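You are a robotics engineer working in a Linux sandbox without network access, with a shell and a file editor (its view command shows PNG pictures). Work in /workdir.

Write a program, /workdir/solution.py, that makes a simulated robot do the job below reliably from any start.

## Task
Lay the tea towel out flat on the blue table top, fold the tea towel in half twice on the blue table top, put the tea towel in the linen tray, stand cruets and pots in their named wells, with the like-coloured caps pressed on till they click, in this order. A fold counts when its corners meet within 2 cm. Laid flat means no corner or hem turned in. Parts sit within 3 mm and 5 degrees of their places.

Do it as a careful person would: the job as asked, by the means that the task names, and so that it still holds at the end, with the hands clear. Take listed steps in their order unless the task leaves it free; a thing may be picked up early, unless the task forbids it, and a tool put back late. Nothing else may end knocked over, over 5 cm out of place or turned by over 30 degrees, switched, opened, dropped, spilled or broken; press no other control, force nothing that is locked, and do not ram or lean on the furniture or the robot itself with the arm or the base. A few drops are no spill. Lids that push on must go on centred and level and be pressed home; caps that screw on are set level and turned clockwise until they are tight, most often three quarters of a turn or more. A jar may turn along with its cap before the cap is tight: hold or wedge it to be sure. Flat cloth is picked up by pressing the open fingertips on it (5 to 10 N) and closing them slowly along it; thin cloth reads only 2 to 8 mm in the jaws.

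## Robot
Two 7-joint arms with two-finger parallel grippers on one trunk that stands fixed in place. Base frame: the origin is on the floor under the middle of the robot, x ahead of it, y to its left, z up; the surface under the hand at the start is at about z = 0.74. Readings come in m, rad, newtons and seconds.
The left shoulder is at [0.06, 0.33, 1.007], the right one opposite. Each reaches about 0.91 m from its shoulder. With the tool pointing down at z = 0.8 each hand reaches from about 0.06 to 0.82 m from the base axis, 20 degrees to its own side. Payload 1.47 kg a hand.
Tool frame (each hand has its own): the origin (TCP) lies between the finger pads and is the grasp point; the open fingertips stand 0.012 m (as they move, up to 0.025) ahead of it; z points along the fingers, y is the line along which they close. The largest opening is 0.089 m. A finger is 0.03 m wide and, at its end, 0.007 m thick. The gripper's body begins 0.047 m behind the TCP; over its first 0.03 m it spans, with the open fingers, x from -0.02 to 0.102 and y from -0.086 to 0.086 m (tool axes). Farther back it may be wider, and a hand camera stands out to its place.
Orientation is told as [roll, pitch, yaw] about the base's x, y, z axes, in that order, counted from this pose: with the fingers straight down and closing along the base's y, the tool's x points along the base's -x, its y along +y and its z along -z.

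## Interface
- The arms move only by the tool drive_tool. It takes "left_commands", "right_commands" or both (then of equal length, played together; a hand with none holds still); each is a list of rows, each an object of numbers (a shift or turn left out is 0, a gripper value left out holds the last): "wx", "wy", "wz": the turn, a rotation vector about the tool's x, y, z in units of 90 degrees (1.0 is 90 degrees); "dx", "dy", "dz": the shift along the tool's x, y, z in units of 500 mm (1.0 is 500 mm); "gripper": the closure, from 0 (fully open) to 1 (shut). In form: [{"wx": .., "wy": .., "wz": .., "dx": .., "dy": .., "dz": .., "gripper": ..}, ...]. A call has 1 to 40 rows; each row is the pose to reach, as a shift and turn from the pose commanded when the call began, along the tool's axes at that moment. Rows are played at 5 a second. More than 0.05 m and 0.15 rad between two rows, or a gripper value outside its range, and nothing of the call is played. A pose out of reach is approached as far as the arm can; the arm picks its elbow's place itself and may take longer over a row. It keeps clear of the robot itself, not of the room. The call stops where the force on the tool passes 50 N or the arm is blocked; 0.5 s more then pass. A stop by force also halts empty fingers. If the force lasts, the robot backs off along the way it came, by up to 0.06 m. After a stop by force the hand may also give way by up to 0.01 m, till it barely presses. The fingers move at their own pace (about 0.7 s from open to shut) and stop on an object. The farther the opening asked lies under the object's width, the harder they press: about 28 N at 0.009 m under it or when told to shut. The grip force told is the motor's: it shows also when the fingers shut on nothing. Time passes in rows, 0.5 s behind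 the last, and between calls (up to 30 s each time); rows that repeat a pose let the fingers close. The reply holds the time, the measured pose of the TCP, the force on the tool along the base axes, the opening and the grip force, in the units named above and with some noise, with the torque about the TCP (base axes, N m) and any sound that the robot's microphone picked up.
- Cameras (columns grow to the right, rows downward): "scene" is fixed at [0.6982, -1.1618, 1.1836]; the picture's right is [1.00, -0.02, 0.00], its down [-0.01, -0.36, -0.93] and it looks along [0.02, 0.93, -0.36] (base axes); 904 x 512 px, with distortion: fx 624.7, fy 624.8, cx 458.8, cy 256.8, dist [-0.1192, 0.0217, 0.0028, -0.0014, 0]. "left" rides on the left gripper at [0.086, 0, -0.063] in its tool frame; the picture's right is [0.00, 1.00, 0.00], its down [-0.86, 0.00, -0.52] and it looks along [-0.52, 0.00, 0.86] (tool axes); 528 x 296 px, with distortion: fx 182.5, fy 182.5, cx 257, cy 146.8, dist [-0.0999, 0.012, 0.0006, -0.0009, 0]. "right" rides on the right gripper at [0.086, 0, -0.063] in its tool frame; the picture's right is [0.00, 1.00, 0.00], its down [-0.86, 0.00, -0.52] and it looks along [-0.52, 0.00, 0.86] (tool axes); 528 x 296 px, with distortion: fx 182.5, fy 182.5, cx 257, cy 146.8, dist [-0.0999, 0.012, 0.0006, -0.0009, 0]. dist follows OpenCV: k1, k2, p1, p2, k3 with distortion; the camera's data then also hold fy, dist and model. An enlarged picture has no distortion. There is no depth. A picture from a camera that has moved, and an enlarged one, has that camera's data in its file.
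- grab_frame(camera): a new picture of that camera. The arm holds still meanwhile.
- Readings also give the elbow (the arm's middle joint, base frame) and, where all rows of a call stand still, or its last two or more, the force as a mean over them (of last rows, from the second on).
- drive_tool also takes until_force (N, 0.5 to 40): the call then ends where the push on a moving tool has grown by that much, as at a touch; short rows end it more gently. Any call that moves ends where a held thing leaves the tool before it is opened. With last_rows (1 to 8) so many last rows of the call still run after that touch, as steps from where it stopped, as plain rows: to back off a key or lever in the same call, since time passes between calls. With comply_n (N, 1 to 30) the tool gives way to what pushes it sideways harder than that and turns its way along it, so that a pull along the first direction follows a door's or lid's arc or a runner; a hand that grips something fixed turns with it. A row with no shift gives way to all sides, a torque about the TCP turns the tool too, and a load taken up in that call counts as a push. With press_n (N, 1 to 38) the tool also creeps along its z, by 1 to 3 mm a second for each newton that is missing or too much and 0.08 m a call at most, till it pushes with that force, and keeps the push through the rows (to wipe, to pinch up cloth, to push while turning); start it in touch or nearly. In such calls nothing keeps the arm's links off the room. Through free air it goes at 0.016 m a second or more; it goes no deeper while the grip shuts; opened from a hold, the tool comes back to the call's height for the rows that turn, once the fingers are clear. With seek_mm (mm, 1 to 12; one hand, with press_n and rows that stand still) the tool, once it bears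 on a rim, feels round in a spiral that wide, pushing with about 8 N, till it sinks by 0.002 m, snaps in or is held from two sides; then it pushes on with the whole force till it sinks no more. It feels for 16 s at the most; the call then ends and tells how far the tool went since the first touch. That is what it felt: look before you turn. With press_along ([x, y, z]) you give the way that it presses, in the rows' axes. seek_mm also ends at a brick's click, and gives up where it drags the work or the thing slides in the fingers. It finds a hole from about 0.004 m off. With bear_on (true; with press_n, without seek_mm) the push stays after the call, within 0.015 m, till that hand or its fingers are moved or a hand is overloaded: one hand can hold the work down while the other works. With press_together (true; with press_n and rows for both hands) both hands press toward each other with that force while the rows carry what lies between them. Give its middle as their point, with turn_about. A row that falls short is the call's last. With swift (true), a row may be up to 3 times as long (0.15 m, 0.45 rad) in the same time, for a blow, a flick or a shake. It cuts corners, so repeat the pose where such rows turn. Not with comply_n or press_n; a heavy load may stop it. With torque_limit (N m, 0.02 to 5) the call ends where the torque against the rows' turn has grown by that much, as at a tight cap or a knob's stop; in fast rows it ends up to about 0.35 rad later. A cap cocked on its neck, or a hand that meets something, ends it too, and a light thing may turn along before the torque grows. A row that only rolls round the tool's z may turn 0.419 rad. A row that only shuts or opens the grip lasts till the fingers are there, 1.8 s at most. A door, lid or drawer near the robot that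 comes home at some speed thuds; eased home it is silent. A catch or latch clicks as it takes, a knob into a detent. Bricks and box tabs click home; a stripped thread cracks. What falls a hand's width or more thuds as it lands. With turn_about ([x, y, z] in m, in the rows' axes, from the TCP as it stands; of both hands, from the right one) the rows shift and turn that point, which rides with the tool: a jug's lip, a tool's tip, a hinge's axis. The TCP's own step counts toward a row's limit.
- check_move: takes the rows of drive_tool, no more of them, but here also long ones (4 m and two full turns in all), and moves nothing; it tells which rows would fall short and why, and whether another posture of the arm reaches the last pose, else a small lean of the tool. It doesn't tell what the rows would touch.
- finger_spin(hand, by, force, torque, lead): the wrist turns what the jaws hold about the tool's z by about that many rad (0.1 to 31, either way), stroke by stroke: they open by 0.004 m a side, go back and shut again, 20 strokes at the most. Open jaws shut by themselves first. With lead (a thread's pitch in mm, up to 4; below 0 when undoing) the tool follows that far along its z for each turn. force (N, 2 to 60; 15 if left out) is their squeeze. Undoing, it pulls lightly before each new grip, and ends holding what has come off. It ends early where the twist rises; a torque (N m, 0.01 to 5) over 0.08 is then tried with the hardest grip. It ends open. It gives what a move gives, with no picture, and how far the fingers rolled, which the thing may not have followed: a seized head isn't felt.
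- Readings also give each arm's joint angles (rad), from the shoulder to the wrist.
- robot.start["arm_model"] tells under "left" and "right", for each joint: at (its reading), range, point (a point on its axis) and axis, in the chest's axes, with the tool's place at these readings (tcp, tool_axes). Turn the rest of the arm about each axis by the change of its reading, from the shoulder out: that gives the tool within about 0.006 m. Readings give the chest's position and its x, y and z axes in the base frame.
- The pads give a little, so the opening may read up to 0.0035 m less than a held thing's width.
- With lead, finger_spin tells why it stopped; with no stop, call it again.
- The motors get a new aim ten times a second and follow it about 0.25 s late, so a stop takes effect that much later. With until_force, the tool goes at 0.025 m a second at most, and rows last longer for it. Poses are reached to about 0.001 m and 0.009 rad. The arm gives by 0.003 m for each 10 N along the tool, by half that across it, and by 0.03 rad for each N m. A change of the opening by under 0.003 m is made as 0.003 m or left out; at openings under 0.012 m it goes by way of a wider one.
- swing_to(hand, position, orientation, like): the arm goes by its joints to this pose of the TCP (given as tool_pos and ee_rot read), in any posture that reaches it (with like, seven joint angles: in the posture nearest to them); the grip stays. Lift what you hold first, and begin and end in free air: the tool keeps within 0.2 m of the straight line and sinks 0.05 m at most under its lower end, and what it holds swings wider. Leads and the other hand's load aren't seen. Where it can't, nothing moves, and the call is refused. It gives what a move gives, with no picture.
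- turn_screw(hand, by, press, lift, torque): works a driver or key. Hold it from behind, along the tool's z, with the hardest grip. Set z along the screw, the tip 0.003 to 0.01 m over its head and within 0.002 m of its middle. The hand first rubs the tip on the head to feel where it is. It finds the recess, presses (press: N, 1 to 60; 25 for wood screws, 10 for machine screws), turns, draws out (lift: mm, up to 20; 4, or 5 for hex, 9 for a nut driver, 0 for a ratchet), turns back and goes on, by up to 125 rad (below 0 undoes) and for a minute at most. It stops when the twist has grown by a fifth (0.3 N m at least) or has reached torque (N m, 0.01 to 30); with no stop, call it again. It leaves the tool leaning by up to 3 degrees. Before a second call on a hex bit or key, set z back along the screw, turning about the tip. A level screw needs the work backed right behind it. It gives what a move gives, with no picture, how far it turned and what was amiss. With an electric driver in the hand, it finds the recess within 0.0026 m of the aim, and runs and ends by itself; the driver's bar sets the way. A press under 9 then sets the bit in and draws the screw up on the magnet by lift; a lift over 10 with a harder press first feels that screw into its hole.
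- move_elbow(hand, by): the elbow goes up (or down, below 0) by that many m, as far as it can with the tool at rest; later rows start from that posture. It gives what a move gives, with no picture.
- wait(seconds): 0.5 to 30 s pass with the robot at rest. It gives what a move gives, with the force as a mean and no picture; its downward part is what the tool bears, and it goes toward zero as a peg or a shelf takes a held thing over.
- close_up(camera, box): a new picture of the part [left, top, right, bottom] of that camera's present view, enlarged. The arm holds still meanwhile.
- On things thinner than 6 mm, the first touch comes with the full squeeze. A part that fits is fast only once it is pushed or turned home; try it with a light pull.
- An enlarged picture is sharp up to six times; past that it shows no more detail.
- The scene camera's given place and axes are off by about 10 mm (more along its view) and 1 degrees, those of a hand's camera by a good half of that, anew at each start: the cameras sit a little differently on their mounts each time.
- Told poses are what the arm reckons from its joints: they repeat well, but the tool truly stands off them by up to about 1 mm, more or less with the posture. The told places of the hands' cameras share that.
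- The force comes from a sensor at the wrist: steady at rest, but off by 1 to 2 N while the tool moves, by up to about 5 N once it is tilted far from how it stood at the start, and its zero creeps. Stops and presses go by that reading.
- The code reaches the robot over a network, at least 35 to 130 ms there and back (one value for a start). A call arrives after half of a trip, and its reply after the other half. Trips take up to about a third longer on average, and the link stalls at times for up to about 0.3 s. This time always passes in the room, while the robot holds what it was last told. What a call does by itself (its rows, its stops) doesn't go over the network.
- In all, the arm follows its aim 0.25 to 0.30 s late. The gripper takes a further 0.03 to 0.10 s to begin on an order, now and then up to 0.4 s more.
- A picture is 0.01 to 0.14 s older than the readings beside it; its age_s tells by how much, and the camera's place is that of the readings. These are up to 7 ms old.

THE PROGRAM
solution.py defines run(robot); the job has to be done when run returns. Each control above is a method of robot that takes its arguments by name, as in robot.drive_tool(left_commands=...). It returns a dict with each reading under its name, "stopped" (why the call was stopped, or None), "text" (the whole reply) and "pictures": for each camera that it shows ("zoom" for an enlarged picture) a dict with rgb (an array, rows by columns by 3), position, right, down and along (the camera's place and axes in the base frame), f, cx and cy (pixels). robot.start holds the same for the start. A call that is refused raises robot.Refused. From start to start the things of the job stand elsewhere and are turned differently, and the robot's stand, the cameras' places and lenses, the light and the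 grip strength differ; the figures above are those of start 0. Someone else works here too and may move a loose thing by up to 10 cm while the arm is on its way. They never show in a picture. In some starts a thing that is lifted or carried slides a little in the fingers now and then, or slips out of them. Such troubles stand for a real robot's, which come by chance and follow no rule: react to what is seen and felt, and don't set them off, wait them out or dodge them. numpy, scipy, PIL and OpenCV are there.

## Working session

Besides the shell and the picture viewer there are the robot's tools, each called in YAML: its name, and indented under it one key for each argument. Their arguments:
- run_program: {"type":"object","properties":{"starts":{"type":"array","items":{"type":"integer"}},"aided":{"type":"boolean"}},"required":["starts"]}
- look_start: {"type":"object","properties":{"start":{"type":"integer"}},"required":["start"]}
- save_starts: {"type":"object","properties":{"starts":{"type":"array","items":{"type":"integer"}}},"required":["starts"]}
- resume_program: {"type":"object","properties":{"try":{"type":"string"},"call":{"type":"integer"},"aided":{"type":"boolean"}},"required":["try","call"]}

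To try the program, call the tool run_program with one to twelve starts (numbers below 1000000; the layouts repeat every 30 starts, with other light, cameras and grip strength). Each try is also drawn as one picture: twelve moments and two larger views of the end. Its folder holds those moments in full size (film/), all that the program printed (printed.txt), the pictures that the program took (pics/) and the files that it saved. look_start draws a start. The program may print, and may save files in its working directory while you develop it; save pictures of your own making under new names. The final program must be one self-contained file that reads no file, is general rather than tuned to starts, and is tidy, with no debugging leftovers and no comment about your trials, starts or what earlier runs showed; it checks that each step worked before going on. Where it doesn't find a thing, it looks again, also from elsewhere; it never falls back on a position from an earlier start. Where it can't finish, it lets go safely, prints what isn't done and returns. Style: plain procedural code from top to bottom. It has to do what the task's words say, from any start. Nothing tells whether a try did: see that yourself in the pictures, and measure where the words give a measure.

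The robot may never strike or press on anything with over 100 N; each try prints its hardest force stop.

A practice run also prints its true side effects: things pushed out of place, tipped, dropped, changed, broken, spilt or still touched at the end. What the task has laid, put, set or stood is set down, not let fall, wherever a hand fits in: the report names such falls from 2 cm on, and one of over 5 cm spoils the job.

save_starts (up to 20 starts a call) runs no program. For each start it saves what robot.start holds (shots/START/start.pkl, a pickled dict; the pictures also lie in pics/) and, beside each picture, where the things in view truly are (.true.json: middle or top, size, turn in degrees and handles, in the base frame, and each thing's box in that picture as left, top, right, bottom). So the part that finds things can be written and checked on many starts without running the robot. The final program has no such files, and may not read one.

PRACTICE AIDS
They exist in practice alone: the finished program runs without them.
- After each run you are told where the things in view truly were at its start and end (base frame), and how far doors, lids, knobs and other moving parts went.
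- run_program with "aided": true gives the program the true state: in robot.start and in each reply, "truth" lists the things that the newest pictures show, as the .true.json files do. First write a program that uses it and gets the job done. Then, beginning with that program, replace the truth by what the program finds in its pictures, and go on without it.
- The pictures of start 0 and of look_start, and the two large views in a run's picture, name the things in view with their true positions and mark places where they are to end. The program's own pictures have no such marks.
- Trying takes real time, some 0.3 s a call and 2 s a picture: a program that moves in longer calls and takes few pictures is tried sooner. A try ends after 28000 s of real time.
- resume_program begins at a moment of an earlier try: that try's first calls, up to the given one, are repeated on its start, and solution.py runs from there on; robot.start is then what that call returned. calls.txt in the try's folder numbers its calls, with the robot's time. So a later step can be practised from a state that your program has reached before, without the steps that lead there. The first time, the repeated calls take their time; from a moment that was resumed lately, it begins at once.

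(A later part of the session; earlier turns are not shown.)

```bash
cd /workdir && cat src/45_fold.py
```

```text
# ---------------------------------------------------------------- the towel: folding it and putting it away

HALVED = np.array([TOWEL_LENGTH / 2, TOWEL_WIDTH])
QUARTERED = np.array([TOWEL_WIDTH / 2, TOWEL_LENGTH / 2])
PATIENCE = 2400
OVERHANG = 0.012
HEM_HELD, HEM_SPAN = 0.018, 0.154
SCOOP_LEAN = 18
SCOOP_WAY = [(-0.008, -0.022), (-0.003, -0.02), (-0.0015, -0.014), (-0.001, -0.005), (0.001, 0.003), (0.005, 0.01), (0.011, 0.017)]
UNROLL_WAY = [(0.0, 0.018, 0.014), (0.003, 0.014, 0.014), (0.009, 0.011, 0.022), (0.018, 0.01, 0.031), (0.028, 0.01, 0.04), (0.036, 0.01, 0.04)]
SCOOP_POSTURE = [0.1, -0.33, 1.1, 2.9, 0.0, 0.22, 2.7]
CROSS_POSTURE = [-0.9, -0.2, 0.0, 1.9, 0.0, 1.2, 0.7]


def fold_by_middle(outline):
    """Pinch the flat towel across its middle, lift it so that its halves hang together, and lay it down again."""
    half, span, yaw = TOWEL_LENGTH / 2, TOWEL_WIDTH - 0.07, state["bay"][1]
    place = middle_line(outline, span)
    if pinch({hand: (spot(place, 0, SIDE[hand] * span / 2), place[1] + 90 * SIDE[hand]) for hand in HANDS}, 0.044, 8):
        raise Trouble("the towel's middle could not be pinched")
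    print("GRIP", [gap_of(hand) for hand in HANDS])  #dev
    span = distance(tip_of("left"), tip_of("right")) - 0.003
    trail(span, [(-half / 4, half + 0.015)], place=place, step=0.03)
    edge, azimuths = along_bay(state["table"][0][0]), {hand: yaw + 90 * SIDE[hand] for hand in HANDS}
    trail(span, [(edge - 0.05, half + 0.015), (edge - 0.05, half - 0.06)], azimuths, step=0.04)
    trail(span, [(half - 0.08, 0.05), (half - 0.01, 0.012)], azimuths, step=0.025)
    open_ahead(HANDS, 0.05 * heading(yaw), 0.06)


def drag(ways):
    """Move the folded towel under shut fingertips; `ways` lists their (point, azimuth), row by row, for each hand."""
    fly({hand: touch_pose(hand, *way[0], 0.04) for hand, way in ways.items()}, gap=0.0)
    travel({hand: [touch_pose(hand, *way[0], 0.005)] for hand, way in ways.items()}, step=0.02)
    play({hand: [(touch_pose(hand, *station, 0.005 + 0.0001 * (i % 2)), None) for i, station in enumerate(way[:1] * 6 + way + way[-1:])]
          for hand, way in ways.items()}, press_n=4)
    rise(ways, SAFE_HEIGHT)


def roomy_centre(ahead, wish, points):
    """The centre this far ahead, and as near `wish` aside as may be, about which these points stay clear of everything."""
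    return max((np.array([ahead, aside]) for aside in np.arange(-0.2, 0.15, 0.005)),
               key=lambda centre: min(room_for(points + [*centre, 0], []), 0.015) - 0.05 * abs(centre[1] - wish))


def give_quarter_turn(outline, turn):
    """Turn the folded towel to the left (1) or to the right (-1), and bring it near the table's edge; gives its new outline."""
    place, size = place_of(quad_of(outline))
    size, ahead = size[::-1], state["table"][0][0] + size[1] / 2 + 0.025
    swept = [above((along, across), height) for along in np.linspace(-size[0] / 2 - 0.04, size[0] / 2, 12)
             for across, height in ((size[1] / 2, 0), (-size[1] / 2, 0), (-0.2, 0.085))]
    places = np.array([(*place[0], place[1] - 90 * turn),
                       (*roomy_centre(ahead, place[0][1], ring(np.zeros(2), np.hypot(*size) / 2)), 3 * turn),
                       (*roomy_centre(ahead, 0, np.array(swept)), 3 * turn)])
    marks = np.cumsum([0] + [max(distance(a, b) / 0.012, abs(b[2] - a[2]) / 4.3, 1) for a, b in zip(places, places[1:])])
    way = np.array([np.interp(np.linspace(0, marks[-1], min(33, 3 + int(marks[-1]))), marks, values) for values in places.T]).T
    drag({hand: [(spot((station[:2], station[2]), turn * SIDE[hand] * (0.05 - size[0] / 2), SIDE[hand] * (size[1] / 2 - 0.04)),
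                  station[2] + 30 * turn + 40 * SIDE[hand]) for station in way] for hand in HANDS})
    return look_down_on(places[-1, :2], size[0] / 2 + 0.1)


def reach_of(outline, aside):
    """How far ahead the cloth begins and ends on a line this far aside."""
    ahead = outline[np.abs(outline[:, 1] - aside) < 0.015, 0]
    if len(ahead) == 0:
        raise Trouble("the towel is not where it was slid")
    return np.array([ahead.min(), ahead.max()])


def pull_over_edge(outline, offsets):
    """Draw the towel back till its near side overhangs the edge, each hand this far from that side's middle; gives its corners."""
    quad = quad_of(outline)
    lengths = {hand: np.ptp(reach_of(outline, quad[:2, 1].mean() + offset)) for hand, offset in offsets.items()}
    asides = {hand: quad[:2, 1].mean() + offset for hand, offset in offsets.items()}
    hems = {hand: reach_of(outline, aside)[0] for hand, aside in asides.items()}
    for attempt in range(3):
        goal = state["table"][0][0] - OVERHANG
        rows = min(33, 3 + int(max(abs(hem - goal) for hem in hems.values()) / 0.01))
        drag({hand: [(np.array([ahead + 0.05, asides[hand]]), 90 * SIDE[hand]) for ahead in np.linspace(hem, goal, rows)]
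              for hand, hem in hems.items()})
        length = max(lengths.values())
        outline = look_down_on(np.array([goal + length / 2 + 0.02, quad[:2, 1].mean()]), length / 2 + 0.1)
        quad = quad_of(outline)
        asides = {hand: quad[:2, 1].mean() + offset for hand, offset in offsets.items()}
        hems = {hand: reach_of(outline, aside)[1] - lengths[hand] for hand, aside in asides.items()}
        print("OVERHANG", [round(1000 * (state["table"][0][0] - hem), 1) for hem in hems.values()], lengths, asides, state["table"][0][0]); mismatch()  #dev
        if all(abs(hem - goal) < 0.0085 + 0.002 * attempt for hem in hems.values()):
            return quad
    raise Trouble("the towel could not be drawn over the table's edge")


def hem_pose(hand, tip, azimuth, slant, tilt=0, gap=0.0):
    """The pose with the near fingertip at `tip`, leaning to the left by `slant`, and forward by `tilt` or as far as the reach asks."""
    axes = lean(tilt, 0) @ lean(slant, 90) @ attitude(azimuth)
    if tilt < 40 and too_far(hand, (tip - FINGERTIP * axes[:, 2], axes), 0.595):
        return hem_pose(hand, tip, azimuth, slant, tilt + 2, gap)
    return tip + axes @ [0, np.sign(azimuth) * gap / 2, 0.013 * (gap / FULL_GAP) ** 3.8 - FINGERTIP], axes


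def scoop(grips):
    """Raise the overhanging side on one finger of each hand, at its (aside, azimuth, slant), and close the jaws on all the layers."""
    wide = 0.088

    def pose(hand, ahead, height, gap=wide):
        aside, azimuth, slant = grips[hand]
        return hem_pose(hand, above((state["table"][0][0] + ahead, aside), height), azimuth, slant, SCOOP_LEAN, gap)

    for hand in grips:
        swing(hand, pose(hand, 0, 0.15), SCOOP_POSTURE if len(grips) == 2 else CROSS_POSTURE)
    travel({hand: [pose(hand, -OVERHANG - 0.012, 0.01), pose(hand, -OVERHANG - 0.01, -0.021)] for hand in grips}, step=0.03, gap=wide)
    way = [(*station, wide) for station in SCOOP_WAY] + [(SCOOP_WAY[-1][0], 0.018, gap) for gap in np.linspace(wide, 0, 18)]
    play({hand: [(pose(hand, *station), station[2]) for station in way] for hand in grips})
    set_gap(list(grips), 0.0)
    print("GRIP", [gap_of(hand) for hand in grips]); peek([state["table"][0][0] + 0.03, min(grips.values())[0] - 0.03], 50)  #dev
    check_holds(*grips)


def far_corner(hand, expected):
    """Where the far corner on a hand's side lies, now that the towel has been stirred."""
    picture = enlargement(hand, ring(expected, 0.08))
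    DEV["shots"].append(dict(picture, tag="arc", truth=DEV["truth"]))  #dev
    corner = corner_toward(towel_outline(picture, expected, 0.1), 45 * SIDE[hand])[0]
    print("FAR", hand, np.round(1000 * (corner - expected), 1))  #dev
    return corner if distance(corner, expected) < 0.03 else expected


def fold_by_hem(quad):
    """Take the halved towel by its overhanging side, lay that on its far side, and stroke it flat as the jaws open.

    The right hand holds the loose corners. Off the middle the hands lean sideways, or an arm would meet its own shoulder."""
    front, middle = state["table"][0][0], quad[:2, 1].mean()
    shifts = {"left": 0.0, "right": -np.clip(middle + np.interp(front, (0.23, 0.28, 0.33), (0.035, 0.085, 0.108)), 0, 0.025)}
    asides = {hand: SIDE[hand] * HEM_SPAN / 2 + shifts[hand] for hand in HANDS}
    slants = {hand: (middle + shifts[hand]) * np.interp(front, (0.23, 0.28), (200, 100)) for hand in HANDS}

    def pose(hand, origin, along, height, gap=0.0):
        return hem_pose(hand, spot(origin, along, asides[hand], height), 90 * SIDE[hand], slants[hand], 0, gap)

    def lead(origin, stations, step):
        travel({hand: [pose(hand, origin, *station) for station in stations] for hand in HANDS}, step=step)
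        check_holds(*HANDS)

    scoop({hand: (middle + asides[hand], 90 * SIDE[hand], slants[hand]) for hand in HANDS})
    lead((np.array([front, middle]), place_of(quad)[0][1]), [(0.07, 0.083), (0.14, 0.13)], 0.025)
    left, right = far_corner("left", quad[3]), far_corner("right", quad[2])
    yaw = bearing(left - right) - 90
    print("AIM", yaw, middle - quad[1, 1])  #dev
    landing = spot((right, yaw), -HEM_HELD - 0.007, middle - quad[1, 1])[:2], yaw
    lead(landing, [(-0.071, 0.097), (-0.023, 0.052), (0, 0.02)], 0.02)
    peek(right - [0.07, 0], 70)  #dev
    set_gap(HANDS, UNROLL_WAY[0][2])
    peek(right - [0.07, 0], 70)  #dev
    play({hand: [(pose(hand, landing, *station), station[2]) for station in UNROLL_WAY] for hand in HANDS})
    peek(right - [0.07, 0], 70)  #dev
    rise(HANDS, 0.2)


def tucked_posture(inward, azimuth):
    """Joint angles that keep the left elbow in line with its shoulder, and off a wall beside it, with the hand turned inward."""
    return np.radians([0, -40, 0.7 * inward, 130, 0.45 * inward, 85, azimuth + 0.5 * inward])


def put_in_tray(quad):
    """Take the packet by its overhanging hems, turn it about, and draw it over the rim into the tray."""
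    offset, length = -0.022, QUARTERED[1] - HEM_HELD
    grip = np.array([state["table"][0][0], quad[:2, 1].mean() + offset]), place_of(quad)[0][1]

    def over_rim(along, height):
        return spot(state["tray"], along - TRAY_SIZE[0] / 2, -offset, height), state["tray"][1] + 90

    scoop({"left": (grip[0][1], -90, 0)})
    stations = (0.2 * length, 0.12), (max(length / 2, 0.44 - grip[0][0]), length + 0.07)
    carry({"left": [(spot(grip, along, 0, height), -90) for along, height in stations]}, step=0.03)
    tip, azimuth = over_rim(-0.05, length + 0.07)
    swing("left", tip_pose("left", tip, azimuth), tucked_posture(-outward("left", tip), azimuth))
    check_holds("left")
    seen = find_tray([snapshot("left")])
    print("TRAY", state["tray"], seen)  #dev
    if seen and distance(seen[0], state["tray"][0]) > 0.035 and abs(seen[1] - state["tray"][1]) < 30:
        state["tray"] = seen
    stations = [(length - outside) * heading(slope) + [0, TRAY_HEIGHT]
                for slope, outside in ((108, 0.04), (70, 0.04), (45, 0.04), (20, 0.028), (2, 0.004))] + [(length + 0.031, 0.022)]
    carry({"left": [over_rim(*station) for station in stations]}, step=0.022)
    check_holds("left")
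    peek(state["tray"][0], 90)  #dev
    open_ahead(["left"], 0.022 * heading(state["tray"][1]), 0.03)


def confirm_in_tray():
    locate_tray()
    picture = enlargement("left", ring(state["tray"][0], 0.22))
    DEV["shots"].append(dict(picture, tag="tray", truth=DEV["truth"]))  #dev
    outline = towel_outline(picture, state["tray"][0], 0.3)
    print("TRAY", state["tray"], clear_of(outline, state["tray"], TRAY_SIZE).max())  #dev
    if clear_of(outline, state["tray"], TRAY_SIZE).max() > 0:
        raise Trouble("the towel is not wholly in the tray")
    confirm(outline, QUARTERED, 0.018, 0.018, "the towel has come undone in the tray")


def put_towel_away(outline):
    """Spread the towel, fold it twice and lay it in the tray; where a step fails, begin again."""
    packed = False
    for attempt in range(12):
        lenience = 0.001 * min(attempt, 4)
        try:
            if attempt:
                outline = regain_towel(packed)
            print("STAGE flatten")  #dev
            spread_towel(HANDS[1 - attempt % 2], outline)
            packed = False
            outline = look_down_on(bay(0.24, 0), 0.33)
            confirm_flat(outline, 0.013 + lenience / 2)
            if DEV.get("forced"): print("FORCED retry came through"); DEV["noitems"] = 1; return  #dev
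            print("STAGE fold1")  #dev
            fold_by_middle(outline)
            outline = look_down_on(bay(0.14, 0), 0.26)
            confirm(outline, HALVED, (0.008, 0.0065 + lenience), 0.018, "the corners of the first fold do not meet")
            if DEV.get("fold1only"): return  #dev
            print("STAGE fold2")  #dev
            sides = {hand: SIDE[hand] * HEM_SPAN / 2 for hand in HANDS}
            quad = pull_over_edge(give_quarter_turn(outline, 1), sides)
            fold_by_hem(quad)
            packed = True
            outline = look_down_on(quad.mean(axis=0) + [0.07, 0], 0.22)
            confirm(outline, QUARTERED, (0.011, 0.015), 0.016, "the corners of the second fold do not meet")
            print("STAGE tray")  #dev
            outline = give_quarter_turn(outline, -1)
            rest("right")
            locate_tray()
            quad = pull_over_edge(outline, {"left": -0.015})
            rest("right")
            put_in_tray(quad)
            if state["reading"]["t"] < DEV["force_before"]: confirm_in_tray(); DEV["forced"] = 1; DEV["limit"] = 2400; raise Trouble("forced")  #dev
            return confirm_in_tray()
        except Trouble as trouble:
            print(f"The towel is not done: {trouble}.")
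            peek()  #dev
            if time.time() - DEV["t0"] > DEV.get("limit", 1e9): raise Trouble("late")  #dev
        if state["reading"]["t"] > PATIENCE:
            break
    raise Trouble("the towel could not be folded and put away")
```

```bash
cd /workdir && cat src/50_items.py src/60_run.py src/80_dev.py
```

```text
# ---------------------------------------------------------------- cruets, pots and caps: planning

CAP_SEAT = 0.09
CRUET_OF = {"green cap": "oil cruet", "purple cap": "vinegar cruet"}


def hand_points(gap):
    """Points on the fingers, the gripper's body and its camera, in the tool's axes."""
    fingers = [(x, side * (gap / 2 + out), z) for z, thick in ((0.025, 0.007), (0.005, 0.012), (-0.015, 0.02), (-0.035, 0.035))
               for out in (0, thick) for x in (-0.015, 0, 0.015) for side in (-1, 1)]
    body = [(x, y, z) for x, z in ((-0.02, -0.047), (0.02, -0.047), (-0.038, -0.08), (-0.045, -0.13))
            for y in np.linspace(-0.075, 0.075, 7)]
    camera = [(x, y, -0.047) for x in (0.05, 0.075, 0.102) for y in (-0.025, 0, 0.025)]
    return np.array(fingers + body + camera)


def room_for(points, skipped):
    """How far points stay from the stand, the tray, a heaped towel and the small things that are not skipped."""
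    heights = points[:, 2] - TABLE_Z
    gaps = [np.maximum(clear_of(points, state[kind], size), heights - height)
            for kind, size, height in (("stand", STAND_SIZE, STAND_HEIGHT - 0.006), ("tray", TRAY_SIZE, TRAY_HEIGHT))]
    if len(state["heap"]):
        gaps.append(np.maximum(np.linalg.norm(points[:, None, :2] - state["heap"], axis=-1).min(axis=1), heights - 0.03) + 0.003)
    for name, place in state["things"].items():
        shape, apart = SHAPE[name], np.linalg.norm(points[:, :2] - place, axis=1)
        if name not in skipped:
            gaps += [np.maximum(apart - shape["radius"], heights - shape["shoulder"] - 0.01),
                     np.maximum(apart - CAP["radius"], heights - shape["height"] - 0.009)]
    return float(np.min(gaps))


def grasp_pose(name, foot, azimuth, tilt):
    """The pose in which the hand holds a thing whose foot is at this point."""
    axes, angle = attitude(azimuth, tilt), math.radians(tilt)
    height = SHAPE[name]["grip"] + 0.01 * math.cos(angle) + 0.015 * math.sin(angle)
    return foot + [0, 0, height] - (FINGERTIP - 0.01) * axes[:, 2], axes


def foot_of(name):
    return above(state["things"][name], floor_at(state["things"][name]))


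def open_gap(name):
    return 2 * SHAPE[name]["radius"] + 0.016


def plan_move(name, goal):
    """The lean with which to move a thing, and the azimuths at which to take it and to set it down."""
    points = hand_points(open_gap(name))

    def best_side(foot, tilt):
        options = [(-1.0, 0)]
        for azimuth in range(-120, 121, 15):
            pose = grasp_pose(name, foot, azimuth, tilt)
            if not (too_far("right", raised(pose, max(0.04, TABLE_Z + 0.15 - pose[0][2])), 0.625) or too_near("right", pose)):
                room = min(room_for(pose[0] + points @ pose[1].T, [name]), 0.01)
                options.append((room - 1e-5 * abs(azimuth - outward("right", foot)), azimuth))
        return max(options)

    plans = [(tilt, best_side(foot_of(name), tilt), best_side(goal, tilt)) for tilt in range(0, 51, 5)]
    tilt, taking, setting = max(plans, key=lambda plan: min(plan[1][0], plan[2][0]) - 5e-5 * plan[0])
    print("PLAN", name, tilt, np.round(taking[0] * 1000), taking[1], np.round(setting[0] * 1000), setting[1])  #dev
    if min(taking[0], setting[0]) < -0.006:
        raise Trouble(f"there is no room to move the {name}")
    return tilt, taking[1], setting[1]


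def carrying_way(name, start, end, radius):
    """Poses that take a held thing from over one pose to over another, no higher than what lies between asks."""
    foot = ring(state["things"][name], radius + 0.004, floor_at(state["things"][name]))
    points = np.vstack([hand_points(2 * SHAPE[name]["radius"]), (foot - start[0]) @ start[1]])
    for lift in np.arange(0.02, 0.15, 0.01):
        way = [raised(pose, max(start[0][2] + lift, end[0][2] + 0.035) - pose[0][2]) for pose in (start, end)]
        poses = [between(*way, share) for share in np.linspace(0, 1, 30)]
        if room_for(np.vstack([position + points @ axes.T for position, axes in poses]), [name]) > 0.014:
            break
    return way


def clear_spot(name, reach):
    """The place, this far from the shoulder, at which the leaning hand has most room."""
    places = table_points(0.02, 0.08)
    places = places[(np.abs(np.linalg.norm(places - SHOULDER["right"][:2], axis=1) - reach) < 0.02) & (places[:, 1] < 0.05)]
    return max(places, key=lambda place: room_for(np.array([above(place + along * heading(outward("right", place)), 0)
                                                            for along in np.arange(-0.15, 0.16, 0.05)]), [name]))


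# ---------------------------------------------------------------- cruets, pots and caps: handling

def holds(name):
    return abs(gap_of("right") - 2 * SHAPE[name]["radius"] + 0.001) < 0.005


def height_over(pose):
    return pose_of("right")[0][2] - pose[0][2]


def relocate(name):
    """Search the table, and then the stand, for a thing that is no longer where it was."""
    try:
        return search("right", name, lambda views: find_thing(views, name, least=0.45), [snapshot("right")])
    except Trouble:
        fly({"right": view_pose("right", state["stand"][0] - [0.1, 0], 0.3)})
        return search("right", name, lambda views: find_thing(views, name, floor=STAND_HEIGHT), [snapshot("right")])


def examine(name):
    """Look at a thing from overhead, searching for it if need be; gives the way its top end points."""
    for _ in range(3):
        place = state["things"][name]
        fly({"right": view_pose("right", place, 0.27)}, gap=FULL_GAP)
        picture = enlargement("right", ring(place, 0.13))
        DEV.setdefault("shots", []).append(dict(picture, tag="exam " + name, truth=DEV.get("truth"), state={k: state[k] for k in ("mount", "blue", "table", "tray", "stand", "wells")}, things=dict(state["things"])))  #dev
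        rough = find_thing([picture], name, place, 0.06, 0.4, floor_at(place))
        found = None if rough is None else fit_resting(picture, name, rough)
        print("EXAM", name, found, DEV.get("score"), DEV.get("rest"), found and miss(name, found[0]))  #dev
        if found:
            state["things"][name] = found[0]
            return found[1]
        state["things"][name] = relocate(name)
    raise Trouble(f"the {name} is not to be seen")


def grasp(name, pose, clearance):
    """Sink round a thing from this far above the pose that holds it, and close the jaws."""
    travel({"right": [raised(pose, clearance)]}, gap=open_gap(name))
    if travel({"right": [pose]}, step=0.005, until_force=5):
        raise Trouble(f"the fingers met something on their way round the {name}")
    play({"right": [(pose, 2 * SHAPE[name]["radius"] + 0.004)] * 2})
    set_gap(["right"], 2 * SHAPE[name]["radius"] - 0.01)
    if not holds(name):
        raise Trouble(f"the {name} is not in the fingers")
    state["taken"] = pose


def bring(name, end, radius):
    """Carry the held thing, which is this wide round its middle, to just over the pose that sets it down."""
    way = carrying_way(name, pose_of("right"), end, radius)
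    for poses, step in ((way[:1], 0.012), (way[1:] + [raised(end, 0.034)], 0.035)):
        travel({"right": poses}, step=step)
        if not holds(name):
            raise Slipped(f"the {name} has slipped out of the fingers")


def fetch(name, goal):
    """Pick up a standing thing and bring it over its goal; gives the pose that sets it down there."""
    tilt, taking, setting = plan_move(name, goal)
    fly({"right": raised(grasp_pose(name, foot_of(name), taking, tilt), 0.08)}, gap=open_gap(name))
    place = measure(close_view("right", name), name)
    print("SEEN", name, None if place is None else miss(name, place))  #dev
    if place is None or distance(place, state["things"][name]) > 0.01:
        raise Trouble(f"the {name} has moved")
    state["things"][name] = place
    grasp(name, grasp_pose(name, foot_of(name), taking, tilt), SHAPE[name]["height"] - SHAPE[name]["grip"] + 0.01)
    end = grasp_pose(name, goal, setting, tilt)
    bring(name, end, SHAPE[name]["radius"])
    return end


def lower_till_touch(pose):
    """Sink gently to a little under a pose; true if the hand met something."""
    return travel({"right": [raised(pose, height_over(pose)), raised(pose, -0.006)]}, step=0.0022, until_force=4)


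def press_down(force, **options):
    """Push straight down with a force and ease off again; true if a click was heard."""
    pose, heard = pose_of("right"), ""
    for push in (dict(options, press_n=force), {"press_n": 2}):
        heard += str(play({"right": [(pose_of("right"), None)] * 10}, press_along=(-pose[1][2]).tolist(), **push).get("heard"))
    print("PRESS", force, options, heard, (pose_of("right")[0] - pose[0]) * 1000)  #dev
    return "snap" in heard or "click" in heard


def release(name, place):
    play({"right": [(raised(pose_of("right"), 0.001), open_gap(name) - 0.006)] * 4})
    state["things"][name], state["taken"] = place[:2], None
    travel({"right": [raised(pose_of("right"), SHAPE[name]["height"] - SHAPE[name]["grip"] + 0.015)]}, step=0.03)


def move_on_table(name, place):
    lower_till_touch(fetch(name, above(place, 0)))
    release(name, place)


def take_back(name):
    """Set a thing that is still in the fingers down where it was taken, and lift the hand clear."""
    start, state["taken"] = state["taken"], None
    if start and gap_of("right") > 2 * SHAPE[name]["radius"] - 0.009:
        travel({"right": carrying_way(name, start, pose_of("right"), SHAPE[name]["radius"])[::-1]}, step=0.025)
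        lower_till_touch(start)
    set_gap(["right"], open_gap(name))
    rest("right")


def toppled_grip(name, place, top, axes):
    """The pose with these axes that holds the body of a thing that lies, or stands either way up, at this place."""
    shape = SHAPE[name]
    point = above(place, floor_at(place) + (shape["height"] / 2 if top[2] else shape["radius"])) - 0.008 * (shape is CRUET) * top
    return point - (FINGERTIP + 0.0125 - shape["radius"]) * axes[:, 2], axes


def shift_toppled(name, top, goal):
    """Take a thing that is not upright to another place as it is, and turn its top end outward as far as the wrist allows."""
    place, straight = state["things"][name], outward("right", goal)
    azimuth = straight if top[2] else bearing(top)
    if abs(wrap(azimuth - straight)) > (90 if SHAPE[name] is CAP else 125):
        azimuth, straight = wrap(azimuth + 180), straight - 110 * (SHAPE[name] is not CAP)
    start = toppled_grip(name, place, top, tip_pose("right", above(place, SAFE_HEIGHT), azimuth)[1])
    points = start[0] + hand_points(open_gap(name)) @ start[1].T
    lift = max(0.0, TABLE_Z + 0.002 - points[:, 2].min())
    shifts = [share * SHAPE[name]["height"] * top * [1, 1, 0] + lift * UP for share in (0, -0.12, 0.12, -0.24)]
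    start = start[0] + max(shifts, key=lambda shift: min(room_for(points + shift, [name]), 0.003)), start[1]
    turn = about_z(straight - azimuth)
    end = above(goal, 0) + turn @ (start[0] - foot_of(name)), turn @ start[1]
    fly({"right": raised(start, 0.06)}, gap=open_gap(name))
    grasp(name, start, 0.04)
    bring(name, end, SHAPE[name]["height"] / 2)
    lower_till_touch(end)
    release(name, goal)


def tip_over(name, top):
    """Give a thing a quarter turn that raises the end which points outward and turns its foot outward."""
    place = state["things"][name]
    azimuth = outward("right", place) + (0 if top[2] else wrap(bearing(top) - outward("right", place), 180))
    goal = place + 0.06 * heading(azimuth)
    start = toppled_grip(name, place, top, attitude(azimuth, -28))
    end = toppled_grip(name, goal, np.append(heading(azimuth), 0) if top[2] else UP, attitude(azimuth, 59))
    fly({"right": raised(start, 0.06)}, gap=open_gap(name))
    grasp(name, start, 0.04)
    bring(name, end, SHAPE[name]["radius"])
    lower_till_touch(end)
    release(name, goal)
    travel({"right": [tip_pose("right", above(place, 0.17), azimuth)]})
    rest("right")


def set_upright(name, top):
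    """Take the next step toward standing a toppled thing up again."""
    place, spot_with_room = state["things"][name], clear_spot(name, 0.52)
    askew = not top[2] and abs(wrap(bearing(top) - outward("right", place), 180 if SHAPE[name] is CAP else 360)) > 25
    if askew or distance(place, spot_with_room) > 0.035:
        shift_toppled(name, top, spot_with_room)
    else:
        tip_over(name, top)


def persist(name, step):
    """Look at a thing and do a step with it, again and again till the step tells that it has worked."""
    for _ in range(16):
        top = examine(name)
        try:
            if step(name, top):
                return
        except Trouble as trouble:
            print(f"Trying again: {trouble}.")
            report("retry"); peek(state["things"][name], 130)  #dev
            take_back(name)
    raise Trouble(f"the {name} could not be put in its place")


# ---------------------------------------------------------------- filling the stand

def seat(name):
    """Where the foot of a thing belongs."""
    return spot(state["stand"], *state["wells"][CRUET_OF.get(name, name)], WELL_FLOOR + CAP_SEAT * (name in CRUET_OF))


def locate_stand():
    """Measure the stand from above and read which well is which."""
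    for _ in range(4):
        centre = state["stand"][0]
        fly({"right": view_pose("right", centre, 0.28)}, gap=FULL_GAP)
        picture = enlargement("right", ring(centre, 0.125, STAND_HEIGHT))
        DEV.setdefault("shots", []).append(dict(picture, tag="stand", truth=DEV.get("truth"), mount=state["mount"], blue=state["blue"]))  #dev
        rough = state["stand"] if state["wells"] else find_stand([picture])
        if rough is not None:
            if not state["wells"]:
                rough, state["wells"] = read_labels(picture, fit_stand(picture, rough)[0])
            place, sharpness = fit_stand(picture, rough)
            print("STAND", miss("wooden cruet stand", place[0]), round(sharpness, 2), round(place[1], 1))  #dev
            if sharpness > 0.25:
                state["stand"] = place
                state["things"].update({name: seat(name)[:2] for name in state["done"] if name in SHAPE})
                return
        state["wells"] = None
        state["stand"] = search("right", "cruet stand", find_stand, [snapshot("right")])
    raise Trouble("the cruet stand could not be measured")


def work_in(name, end):
    """Lower a held thing into its seat, letting the hand give way to the rim; true if it sinks all the way."""
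    if not lower_till_touch(end):
        raise Trouble(f"the seat of the {name} is not where it was")
    print("TOUCH", name, round(height_over(end) * 1000, 1))  #dev
    for options in ({"comply_n": 1}, {"comply_n": 1}, {"seek_mm": 6}):
        if height_over(end) > 0.005:
            press_down(8, **options)
    return height_over(end) <= 0.005


def press_top(name, force):
    """Press on a thing in its seat with the shut fingertips; true if its top is then as low as it should be."""
    top = seat(name) + SHAPE[name]["height"] * UP
    position, axes = tip_pose("right", top, outward("right", top), level=True)
    pose = position + 0.015 * axes[:, 0] * (axes[2, 0] > 0.04), axes
    fly({"right": raised(pose, 0.03)}, gap=0.0)
    touched = lower_till_touch(pose)
    print("TOP", name, touched, round(height_over(pose) * 1000, 1))  #dev
    clicked = touched and height_over(pose) < 0.012 and press_down(force)
    low = touched and height_over(pose) < 0.003
    print("TOP", name, clicked, round(height_over(pose) * 1000, 1))  #dev
    travel({"right": [raised(pose, 0.04)]}, step=0.02)
    return clicked or low


def stand_in_well(name, goal):
    if distance(state["things"][name], goal) < 0.006 and press_top(name, 4):
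        return True
    sunk = work_in(name, fetch(name, goal))
    release(name, goal)
    if DEV.get("top"): print("CHECK", press_top(name, 4))  #dev
    return sunk or press_top(name, 4)


def put_cap_on(name, goal):
    origin = state["things"][name]
    on_neck = work_in(name, fetch(name, goal))
    clicked = press_down(22)
    if not (on_neck or clicked):
        raise Trouble(f"the {name} does not go on")
    release(name, goal)
    if DEV.get("top"): print("CHECK", press_top(name, 34))  #dev
    if not (clicked or press_top(name, 34)):
        state["things"][name] = origin
        raise Trouble(f"the {name} has not clicked home")
    return True


def put_in_place(name, top):
    """Take a thing to its seat, or a step toward that: upright first, and farther out where the hand has to lean far."""
    if top[2] < 1:
        return set_upright(name, top)
    locate_stand()
    goal, reach = seat(name), distance(state["things"][name], SHOULDER["right"])
    if reach < 0.6 and plan_move(name, goal)[0] > 5 + 40 * reach:
        return move_on_table(name, clear_spot(name, 0.66))
    return put_cap_on(name, goal) if name in CRUET_OF else stand_in_well(name, goal)


def fill_stand():
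    """Stand the pots and cruets in their wells, the farther one of each pair first, and cap the cruets."""
    rest("left")
    locate_stand()
    for pair in (("salt pot", "pepper pot"), ("oil cruet", "vinegar cruet"), CRUET_OF):
        for name in sorted(pair, key=lambda name: -distance(seat(name), SHOULDER["right"])):
            persist(name, put_in_place)
            state["done"].append(name)
            report(name)  #dev


# ---------------------------------------------------------------- making room for the towel

def plan_bay():
    """The place, between tray and stand, in which the towel is to be spread."""
    others = [rectangle(state[kind][0], size, state[kind][1]) for kind, size in (("tray", TRAY_SIZE), ("stand", STAND_SIZE))]

    def merit(place):
        outline = rectangle(place[0] + TOWEL_LENGTH / 2 * heading(place[1]), (TOWEL_LENGTH, TOWEL_WIDTH), place[1])
        room = [separation(outline, other) for other in others]
        reach = max(distance(outline[3], SHOULDER["left"]), distance(outline[2], SHOULDER["right"]))
        return min(*room, 0.04) + 0.1 * min(*room, 0.08) - 0.001 * abs(place[1]) - 0.02 * abs(place[0][1]) - max(0.0, reach - 0.88)

    front = max(state["table"][0][0] + 0.025, 0.31)
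    state["bay"] = max(((np.array([front + TOWEL_WIDTH / 2 * abs(heading(yaw)[1]), y]), yaw)
                        for yaw in range(-16, 17, 4) for y in np.arange(-0.2, 0.2, 0.01)), key=merit)


def out_of_the_way(name, places):
    """By how much a thing standing at these places would be out of the way of the work on the towel."""
    margin = {0.02: 0.06, 0.06: 0.085, 0.102: 0.16}[SHAPE[name]["height"]]
    room = clear_of(places, (bay(0.2, 0)[:2], state["bay"][1]), (0.7, TOWEL_WIDTH))
    return np.minimum(room, np.linalg.norm(places[:, None] - state["heap"], axis=-1).min(axis=1) + 0.02) - margin


def park(name, top):
    """Move a thing that is in the towel's way over to the right."""
    here = state["things"][name]
    if out_of_the_way(name, here[None])[0] > -0.01:
        return True
    places = table_points(0.01, 0.04 if top[2] else 0.07)
    reach = np.linalg.norm(places - SHOULDER["right"][:2], axis=1)
    places = places[(reach > 0.3) & (reach < 0.72) & (places[:, 1] < bay(0.2, 0)[1])]
    apart = np.min([np.linalg.norm(places - place, axis=1) - 0.07 for other, place in state["things"].items() if other != name]
                   + [clear_of(places, state["stand"], STAND_SIZE) - 0.055], axis=0) - 0.03 * (not top[2])
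    merit = 2 * np.minimum(apart, 0) + np.minimum(out_of_the_way(name, places), 0) + 0.1 * np.minimum(apart, 0.03)
    goal = places[np.argmax(merit - 0.02 * np.linalg.norm(places - here, axis=1))]
    if top[2] < 1:
        shift_toppled(name, top, goal)
    else:
        move_on_table(name, goal)
    return True


def make_room():
    for name in sorted(SHAPE, key=lambda name: (-SHAPE[name]["height"], state["things"][name][1])):
        if out_of_the_way(name, state["things"][name][None])[0] < -0.01:
            persist(name, park)




# ---------------------------------------------------------------- the job

def do_job():
    for hand in ("right", "left"):
        rest(hand)
    survey()
    plan_bay()
    outline = find_towel()
    state["heap"] = outline[::4]
    make_room()
    state["heap"] = []
    DEV["cloth"] = 1; print("STATE", repr({k: state[k] for k in ("mount", "bay", "table", "tray", "stand", "blue", "things")}).replace("\n", ""))  #dev
    put_towel_away(outline)
    DEV["cloth"] = 0; print("STAGE items")  #dev
    state["done"].append("tea towel")
    if DEV["noitems"]: return  #dev
    fill_stand()


def run(robot):
    robot = dev_start(robot)  #dev
    state.update(robot=robot, reading=robot.start, mount={hand: np.zeros(6) for hand in HANDS},
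                 things={}, heap=[], wells=None, done=[], taken=None)
    for step in (do_job, put_down):
        try:
            step()
        except Trouble as trouble:
            print(f"Stopped: {trouble}.")
    missing = [name for name in ("tea towel", *SHAPE) if name not in state["done"]]
    print("Not done: " + ", ".join(missing) + "." if missing else "The job is done.")
    dev_end()  #dev
import time, builtins, pickle
DEV = {"t0": time.time(), "n": 0, "log": None, "k": 0}
np.set_printoptions(precision=3, suppress=True, linewidth=200)
def print(*a):
    if DEV["log"] is None: DEV["log"] = open("log.txt", "w")
    builtins.print(*a, file=DEV["log"], flush=True)
IDS = {(0.54, 0.03, 1.03): 0, (0.44, 0.16, 1.02): 1, (0.46, 0.05, 0.99): 2, (0.38, 0.07, 1.06): 3, (0.46, 0.02, 1.06): 4, (0.45, 0.09, 0.99): 5, (0.46, 0.2, 0.99): 6, (0.45, 0.11, 0.99): 7, (0.36, 0.14, 1.09): 8, (0.5, 0.08, 0.98): 9, (0.51, 0.1, 1.03): 10, (0.38, 0.07, 1.09): 11, (0.39, 0.03, 1.08): 12, (0.44, 0.14, 1.06): 13, (0.44, 0.15, 1.02): 14, (0.46, -0.0, 1.01): 15, (0.39, 0.05, 1.06): 16, (0.39, 0.06, 1.07): 17, (0.46, 0.07, 1.03): 18, (0.39, 0.05, 1.08): 19, (0.49, 0.1, 1.01): 20, (0.44, 0.14, 0.99): 21, (0.58, 0.22, 0.99): 22, (0.44, 0.16, 1.03): 23, (0.39, 0.03, 1.05): 24, (0.39, 0.05, 1.09): 25, (0.49, 0.1, 1.04): 26, (0.46, 0.04, 0.99): 27, (0.45, 0.09, 1.03): 28, (0.46, 0.02, 1.05): 29}
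class Spy:
    def __init__(self, robot):
        self.robot = robot; self.start = robot.start; self.Refused = robot.Refused
        DEV["all"] = {t["name"] + "_top" * ("top" in t): t for t in robot.start.get("truth", [])}; DEV["truth"] = list(DEV["all"].values())
        if "left_tool_pos" in robot.start:
            DEV["id"] = min(IDS.items(), key=lambda kv: np.linalg.norm(np.array(kv[0]) - robot.start["left_tool_pos"]))[1]
    def __getattr__(self, name):
        def go(**kw):
            import inspect
            who = [f.function for f in inspect.stack()[1:7] if f.function not in ("call", "play", "travel", "carry", "go", "run", "<module>")][:2]
            r = getattr(self.robot, name)(**kw); DEV["n"] += 1
            o = "%d %s" % (DEV["n"], "<".join(who))
            if "left_tool_pos" in r:
                o += " t%.0f/%.0f" % (r["t"], time.time() - DEV["t0"])
                for h in HANDS:
                    if h + "_commands" in kw or kw.get("hand") == h:
                        o += " %s%s F%s g%.1f/%.0f" % (h[0].upper(), np.round(np.array(r[h + "_tool_pos"]) * 1000).astype(int).tolist(), np.round(r[h + "_force"]).astype(int).tolist(), r[h + "_finger_gap"] * 1000, r[h + "_grip_force"])
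                        if DEV.get("joints") or (h == "left" and r["left_elbow"][1] > 0.36): o += " E%s J%s" % (np.round(np.array(r[h + "_elbow"]) * 1000).astype(int).tolist(), np.round(np.degrees(r[h + "_joint angles"])).astype(int).tolist())
                if r["stopped"]: o += " STOP " + r["stopped"][:90]
                for l in r["text"].split("\n"):
                    if "out of reach" in l or "heard" in l: o += " !!" + l[:170]
                for t in r.get("truth") or []:
                    if t["name"] == "tea towel" and "bay" in state and DEV.get("cloth"):
                        c = np.array(t["own_corners"]); c = np.c_[in_bay(c), c[:, 2] - TABLE_Z]
                        o += " C%s o%.2f" % (np.round(c * 1000).astype(int).tolist(), t["lies_open"])
                print(o.replace(", ", ","))
            if r.get("truth"):
                DEV["all"].update({t["name"] + "_top" * ("top" in t): t for t in r["truth"]}); DEV["truth"] = list(DEV["all"].values())
            return r
        return go
def peek(at=None, w=200):
    if "scene" not in state["robot"].start["pictures"]: return state["robot"].grab_frame(camera="scene")
    pic = dict(state["robot"].start["pictures"]["scene"], hand="scene"); state["mount"]["scene"] = np.zeros(6)
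    u = project(pic, above(bay(0.2, 0) if at is None else at, 0))
    x, y = int(np.clip(u[0] - w, 0, 903 - 2 * w)), int(np.clip(u[1] - w * 0.9, 0, 511 - w * 1.13))
    state["robot"].close_up(camera="scene", box=[x, y, x + 2 * w, int(y + w * 1.13)])
def show(picture, centre, radius, contour):
    im = flatten(picture, picture["rgb"], centre, radius, CLOTH_CELL, 0.002)[0][..., ::-1].copy()
    im[contour[:, 1], contour[:, 0]] = (0, 255, 0)
    for t in DEV.get("truth", []):
        if t["name"] == "tea towel":
            for i, c in enumerate(t["own_corners"]):
                p = (int((centre[1] + radius - c[1]) / CLOTH_CELL), int((centre[0] + radius - c[0]) / CLOTH_CELL))
                cv2.circle(im, p, 3, (0, 255, 255), 1); cv2.putText(im, str(i), p, 0, 0.5, (0, 255, 255))
    cv2.imwrite("o%03d.png" % DEV["n"], im)
def miss(name, place):
    t = DEV["all"].get(name.replace(" cap", " cruet cap"))
    return None if t is None else np.round((place[:2] - np.array(t["centre"][:2])) * 1000, 1)
def report(tag):
    print("TRUTH", tag, " ".join("%s%s/%s" % (n[:3], np.round(np.array(t["centre"]) * 1000).astype(int).tolist(), t.get("tilt")) for n, t in DEV["all"].items() if "cruet" in n or "pot" in n).replace(", ", ","))
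def towel():
    return next(t for t in DEV["truth"] if t["name"] == "tea towel")
def mismatch():
    c = np.array(towel()["own_corners"])[:, :2]
    print("MATCH", [np.round((in_bay(c[i]) - in_bay(c[j])) * 1000).astype(int).tolist() for i, j in ((0, 3), (1, 2))], "max", round(1000 * max(distance(a, b) for a in c for b in c)))
def dev_start(robot):
    robot = Spy(robot); DEV["shots"] = []; DEV["top"] = 0; DEV["limit"] = 500; DEV["noitems"] = 1; DEV["force_before"] = 0; DEV["fold1only"] = 1
    return robot
def dev_end():
    report("end"); mismatch()
    pickle.dump(DEV.get("shots"), open("shots.pkl", "wb"))
def in_bay(points):
    return local(points, state["bay"])
```

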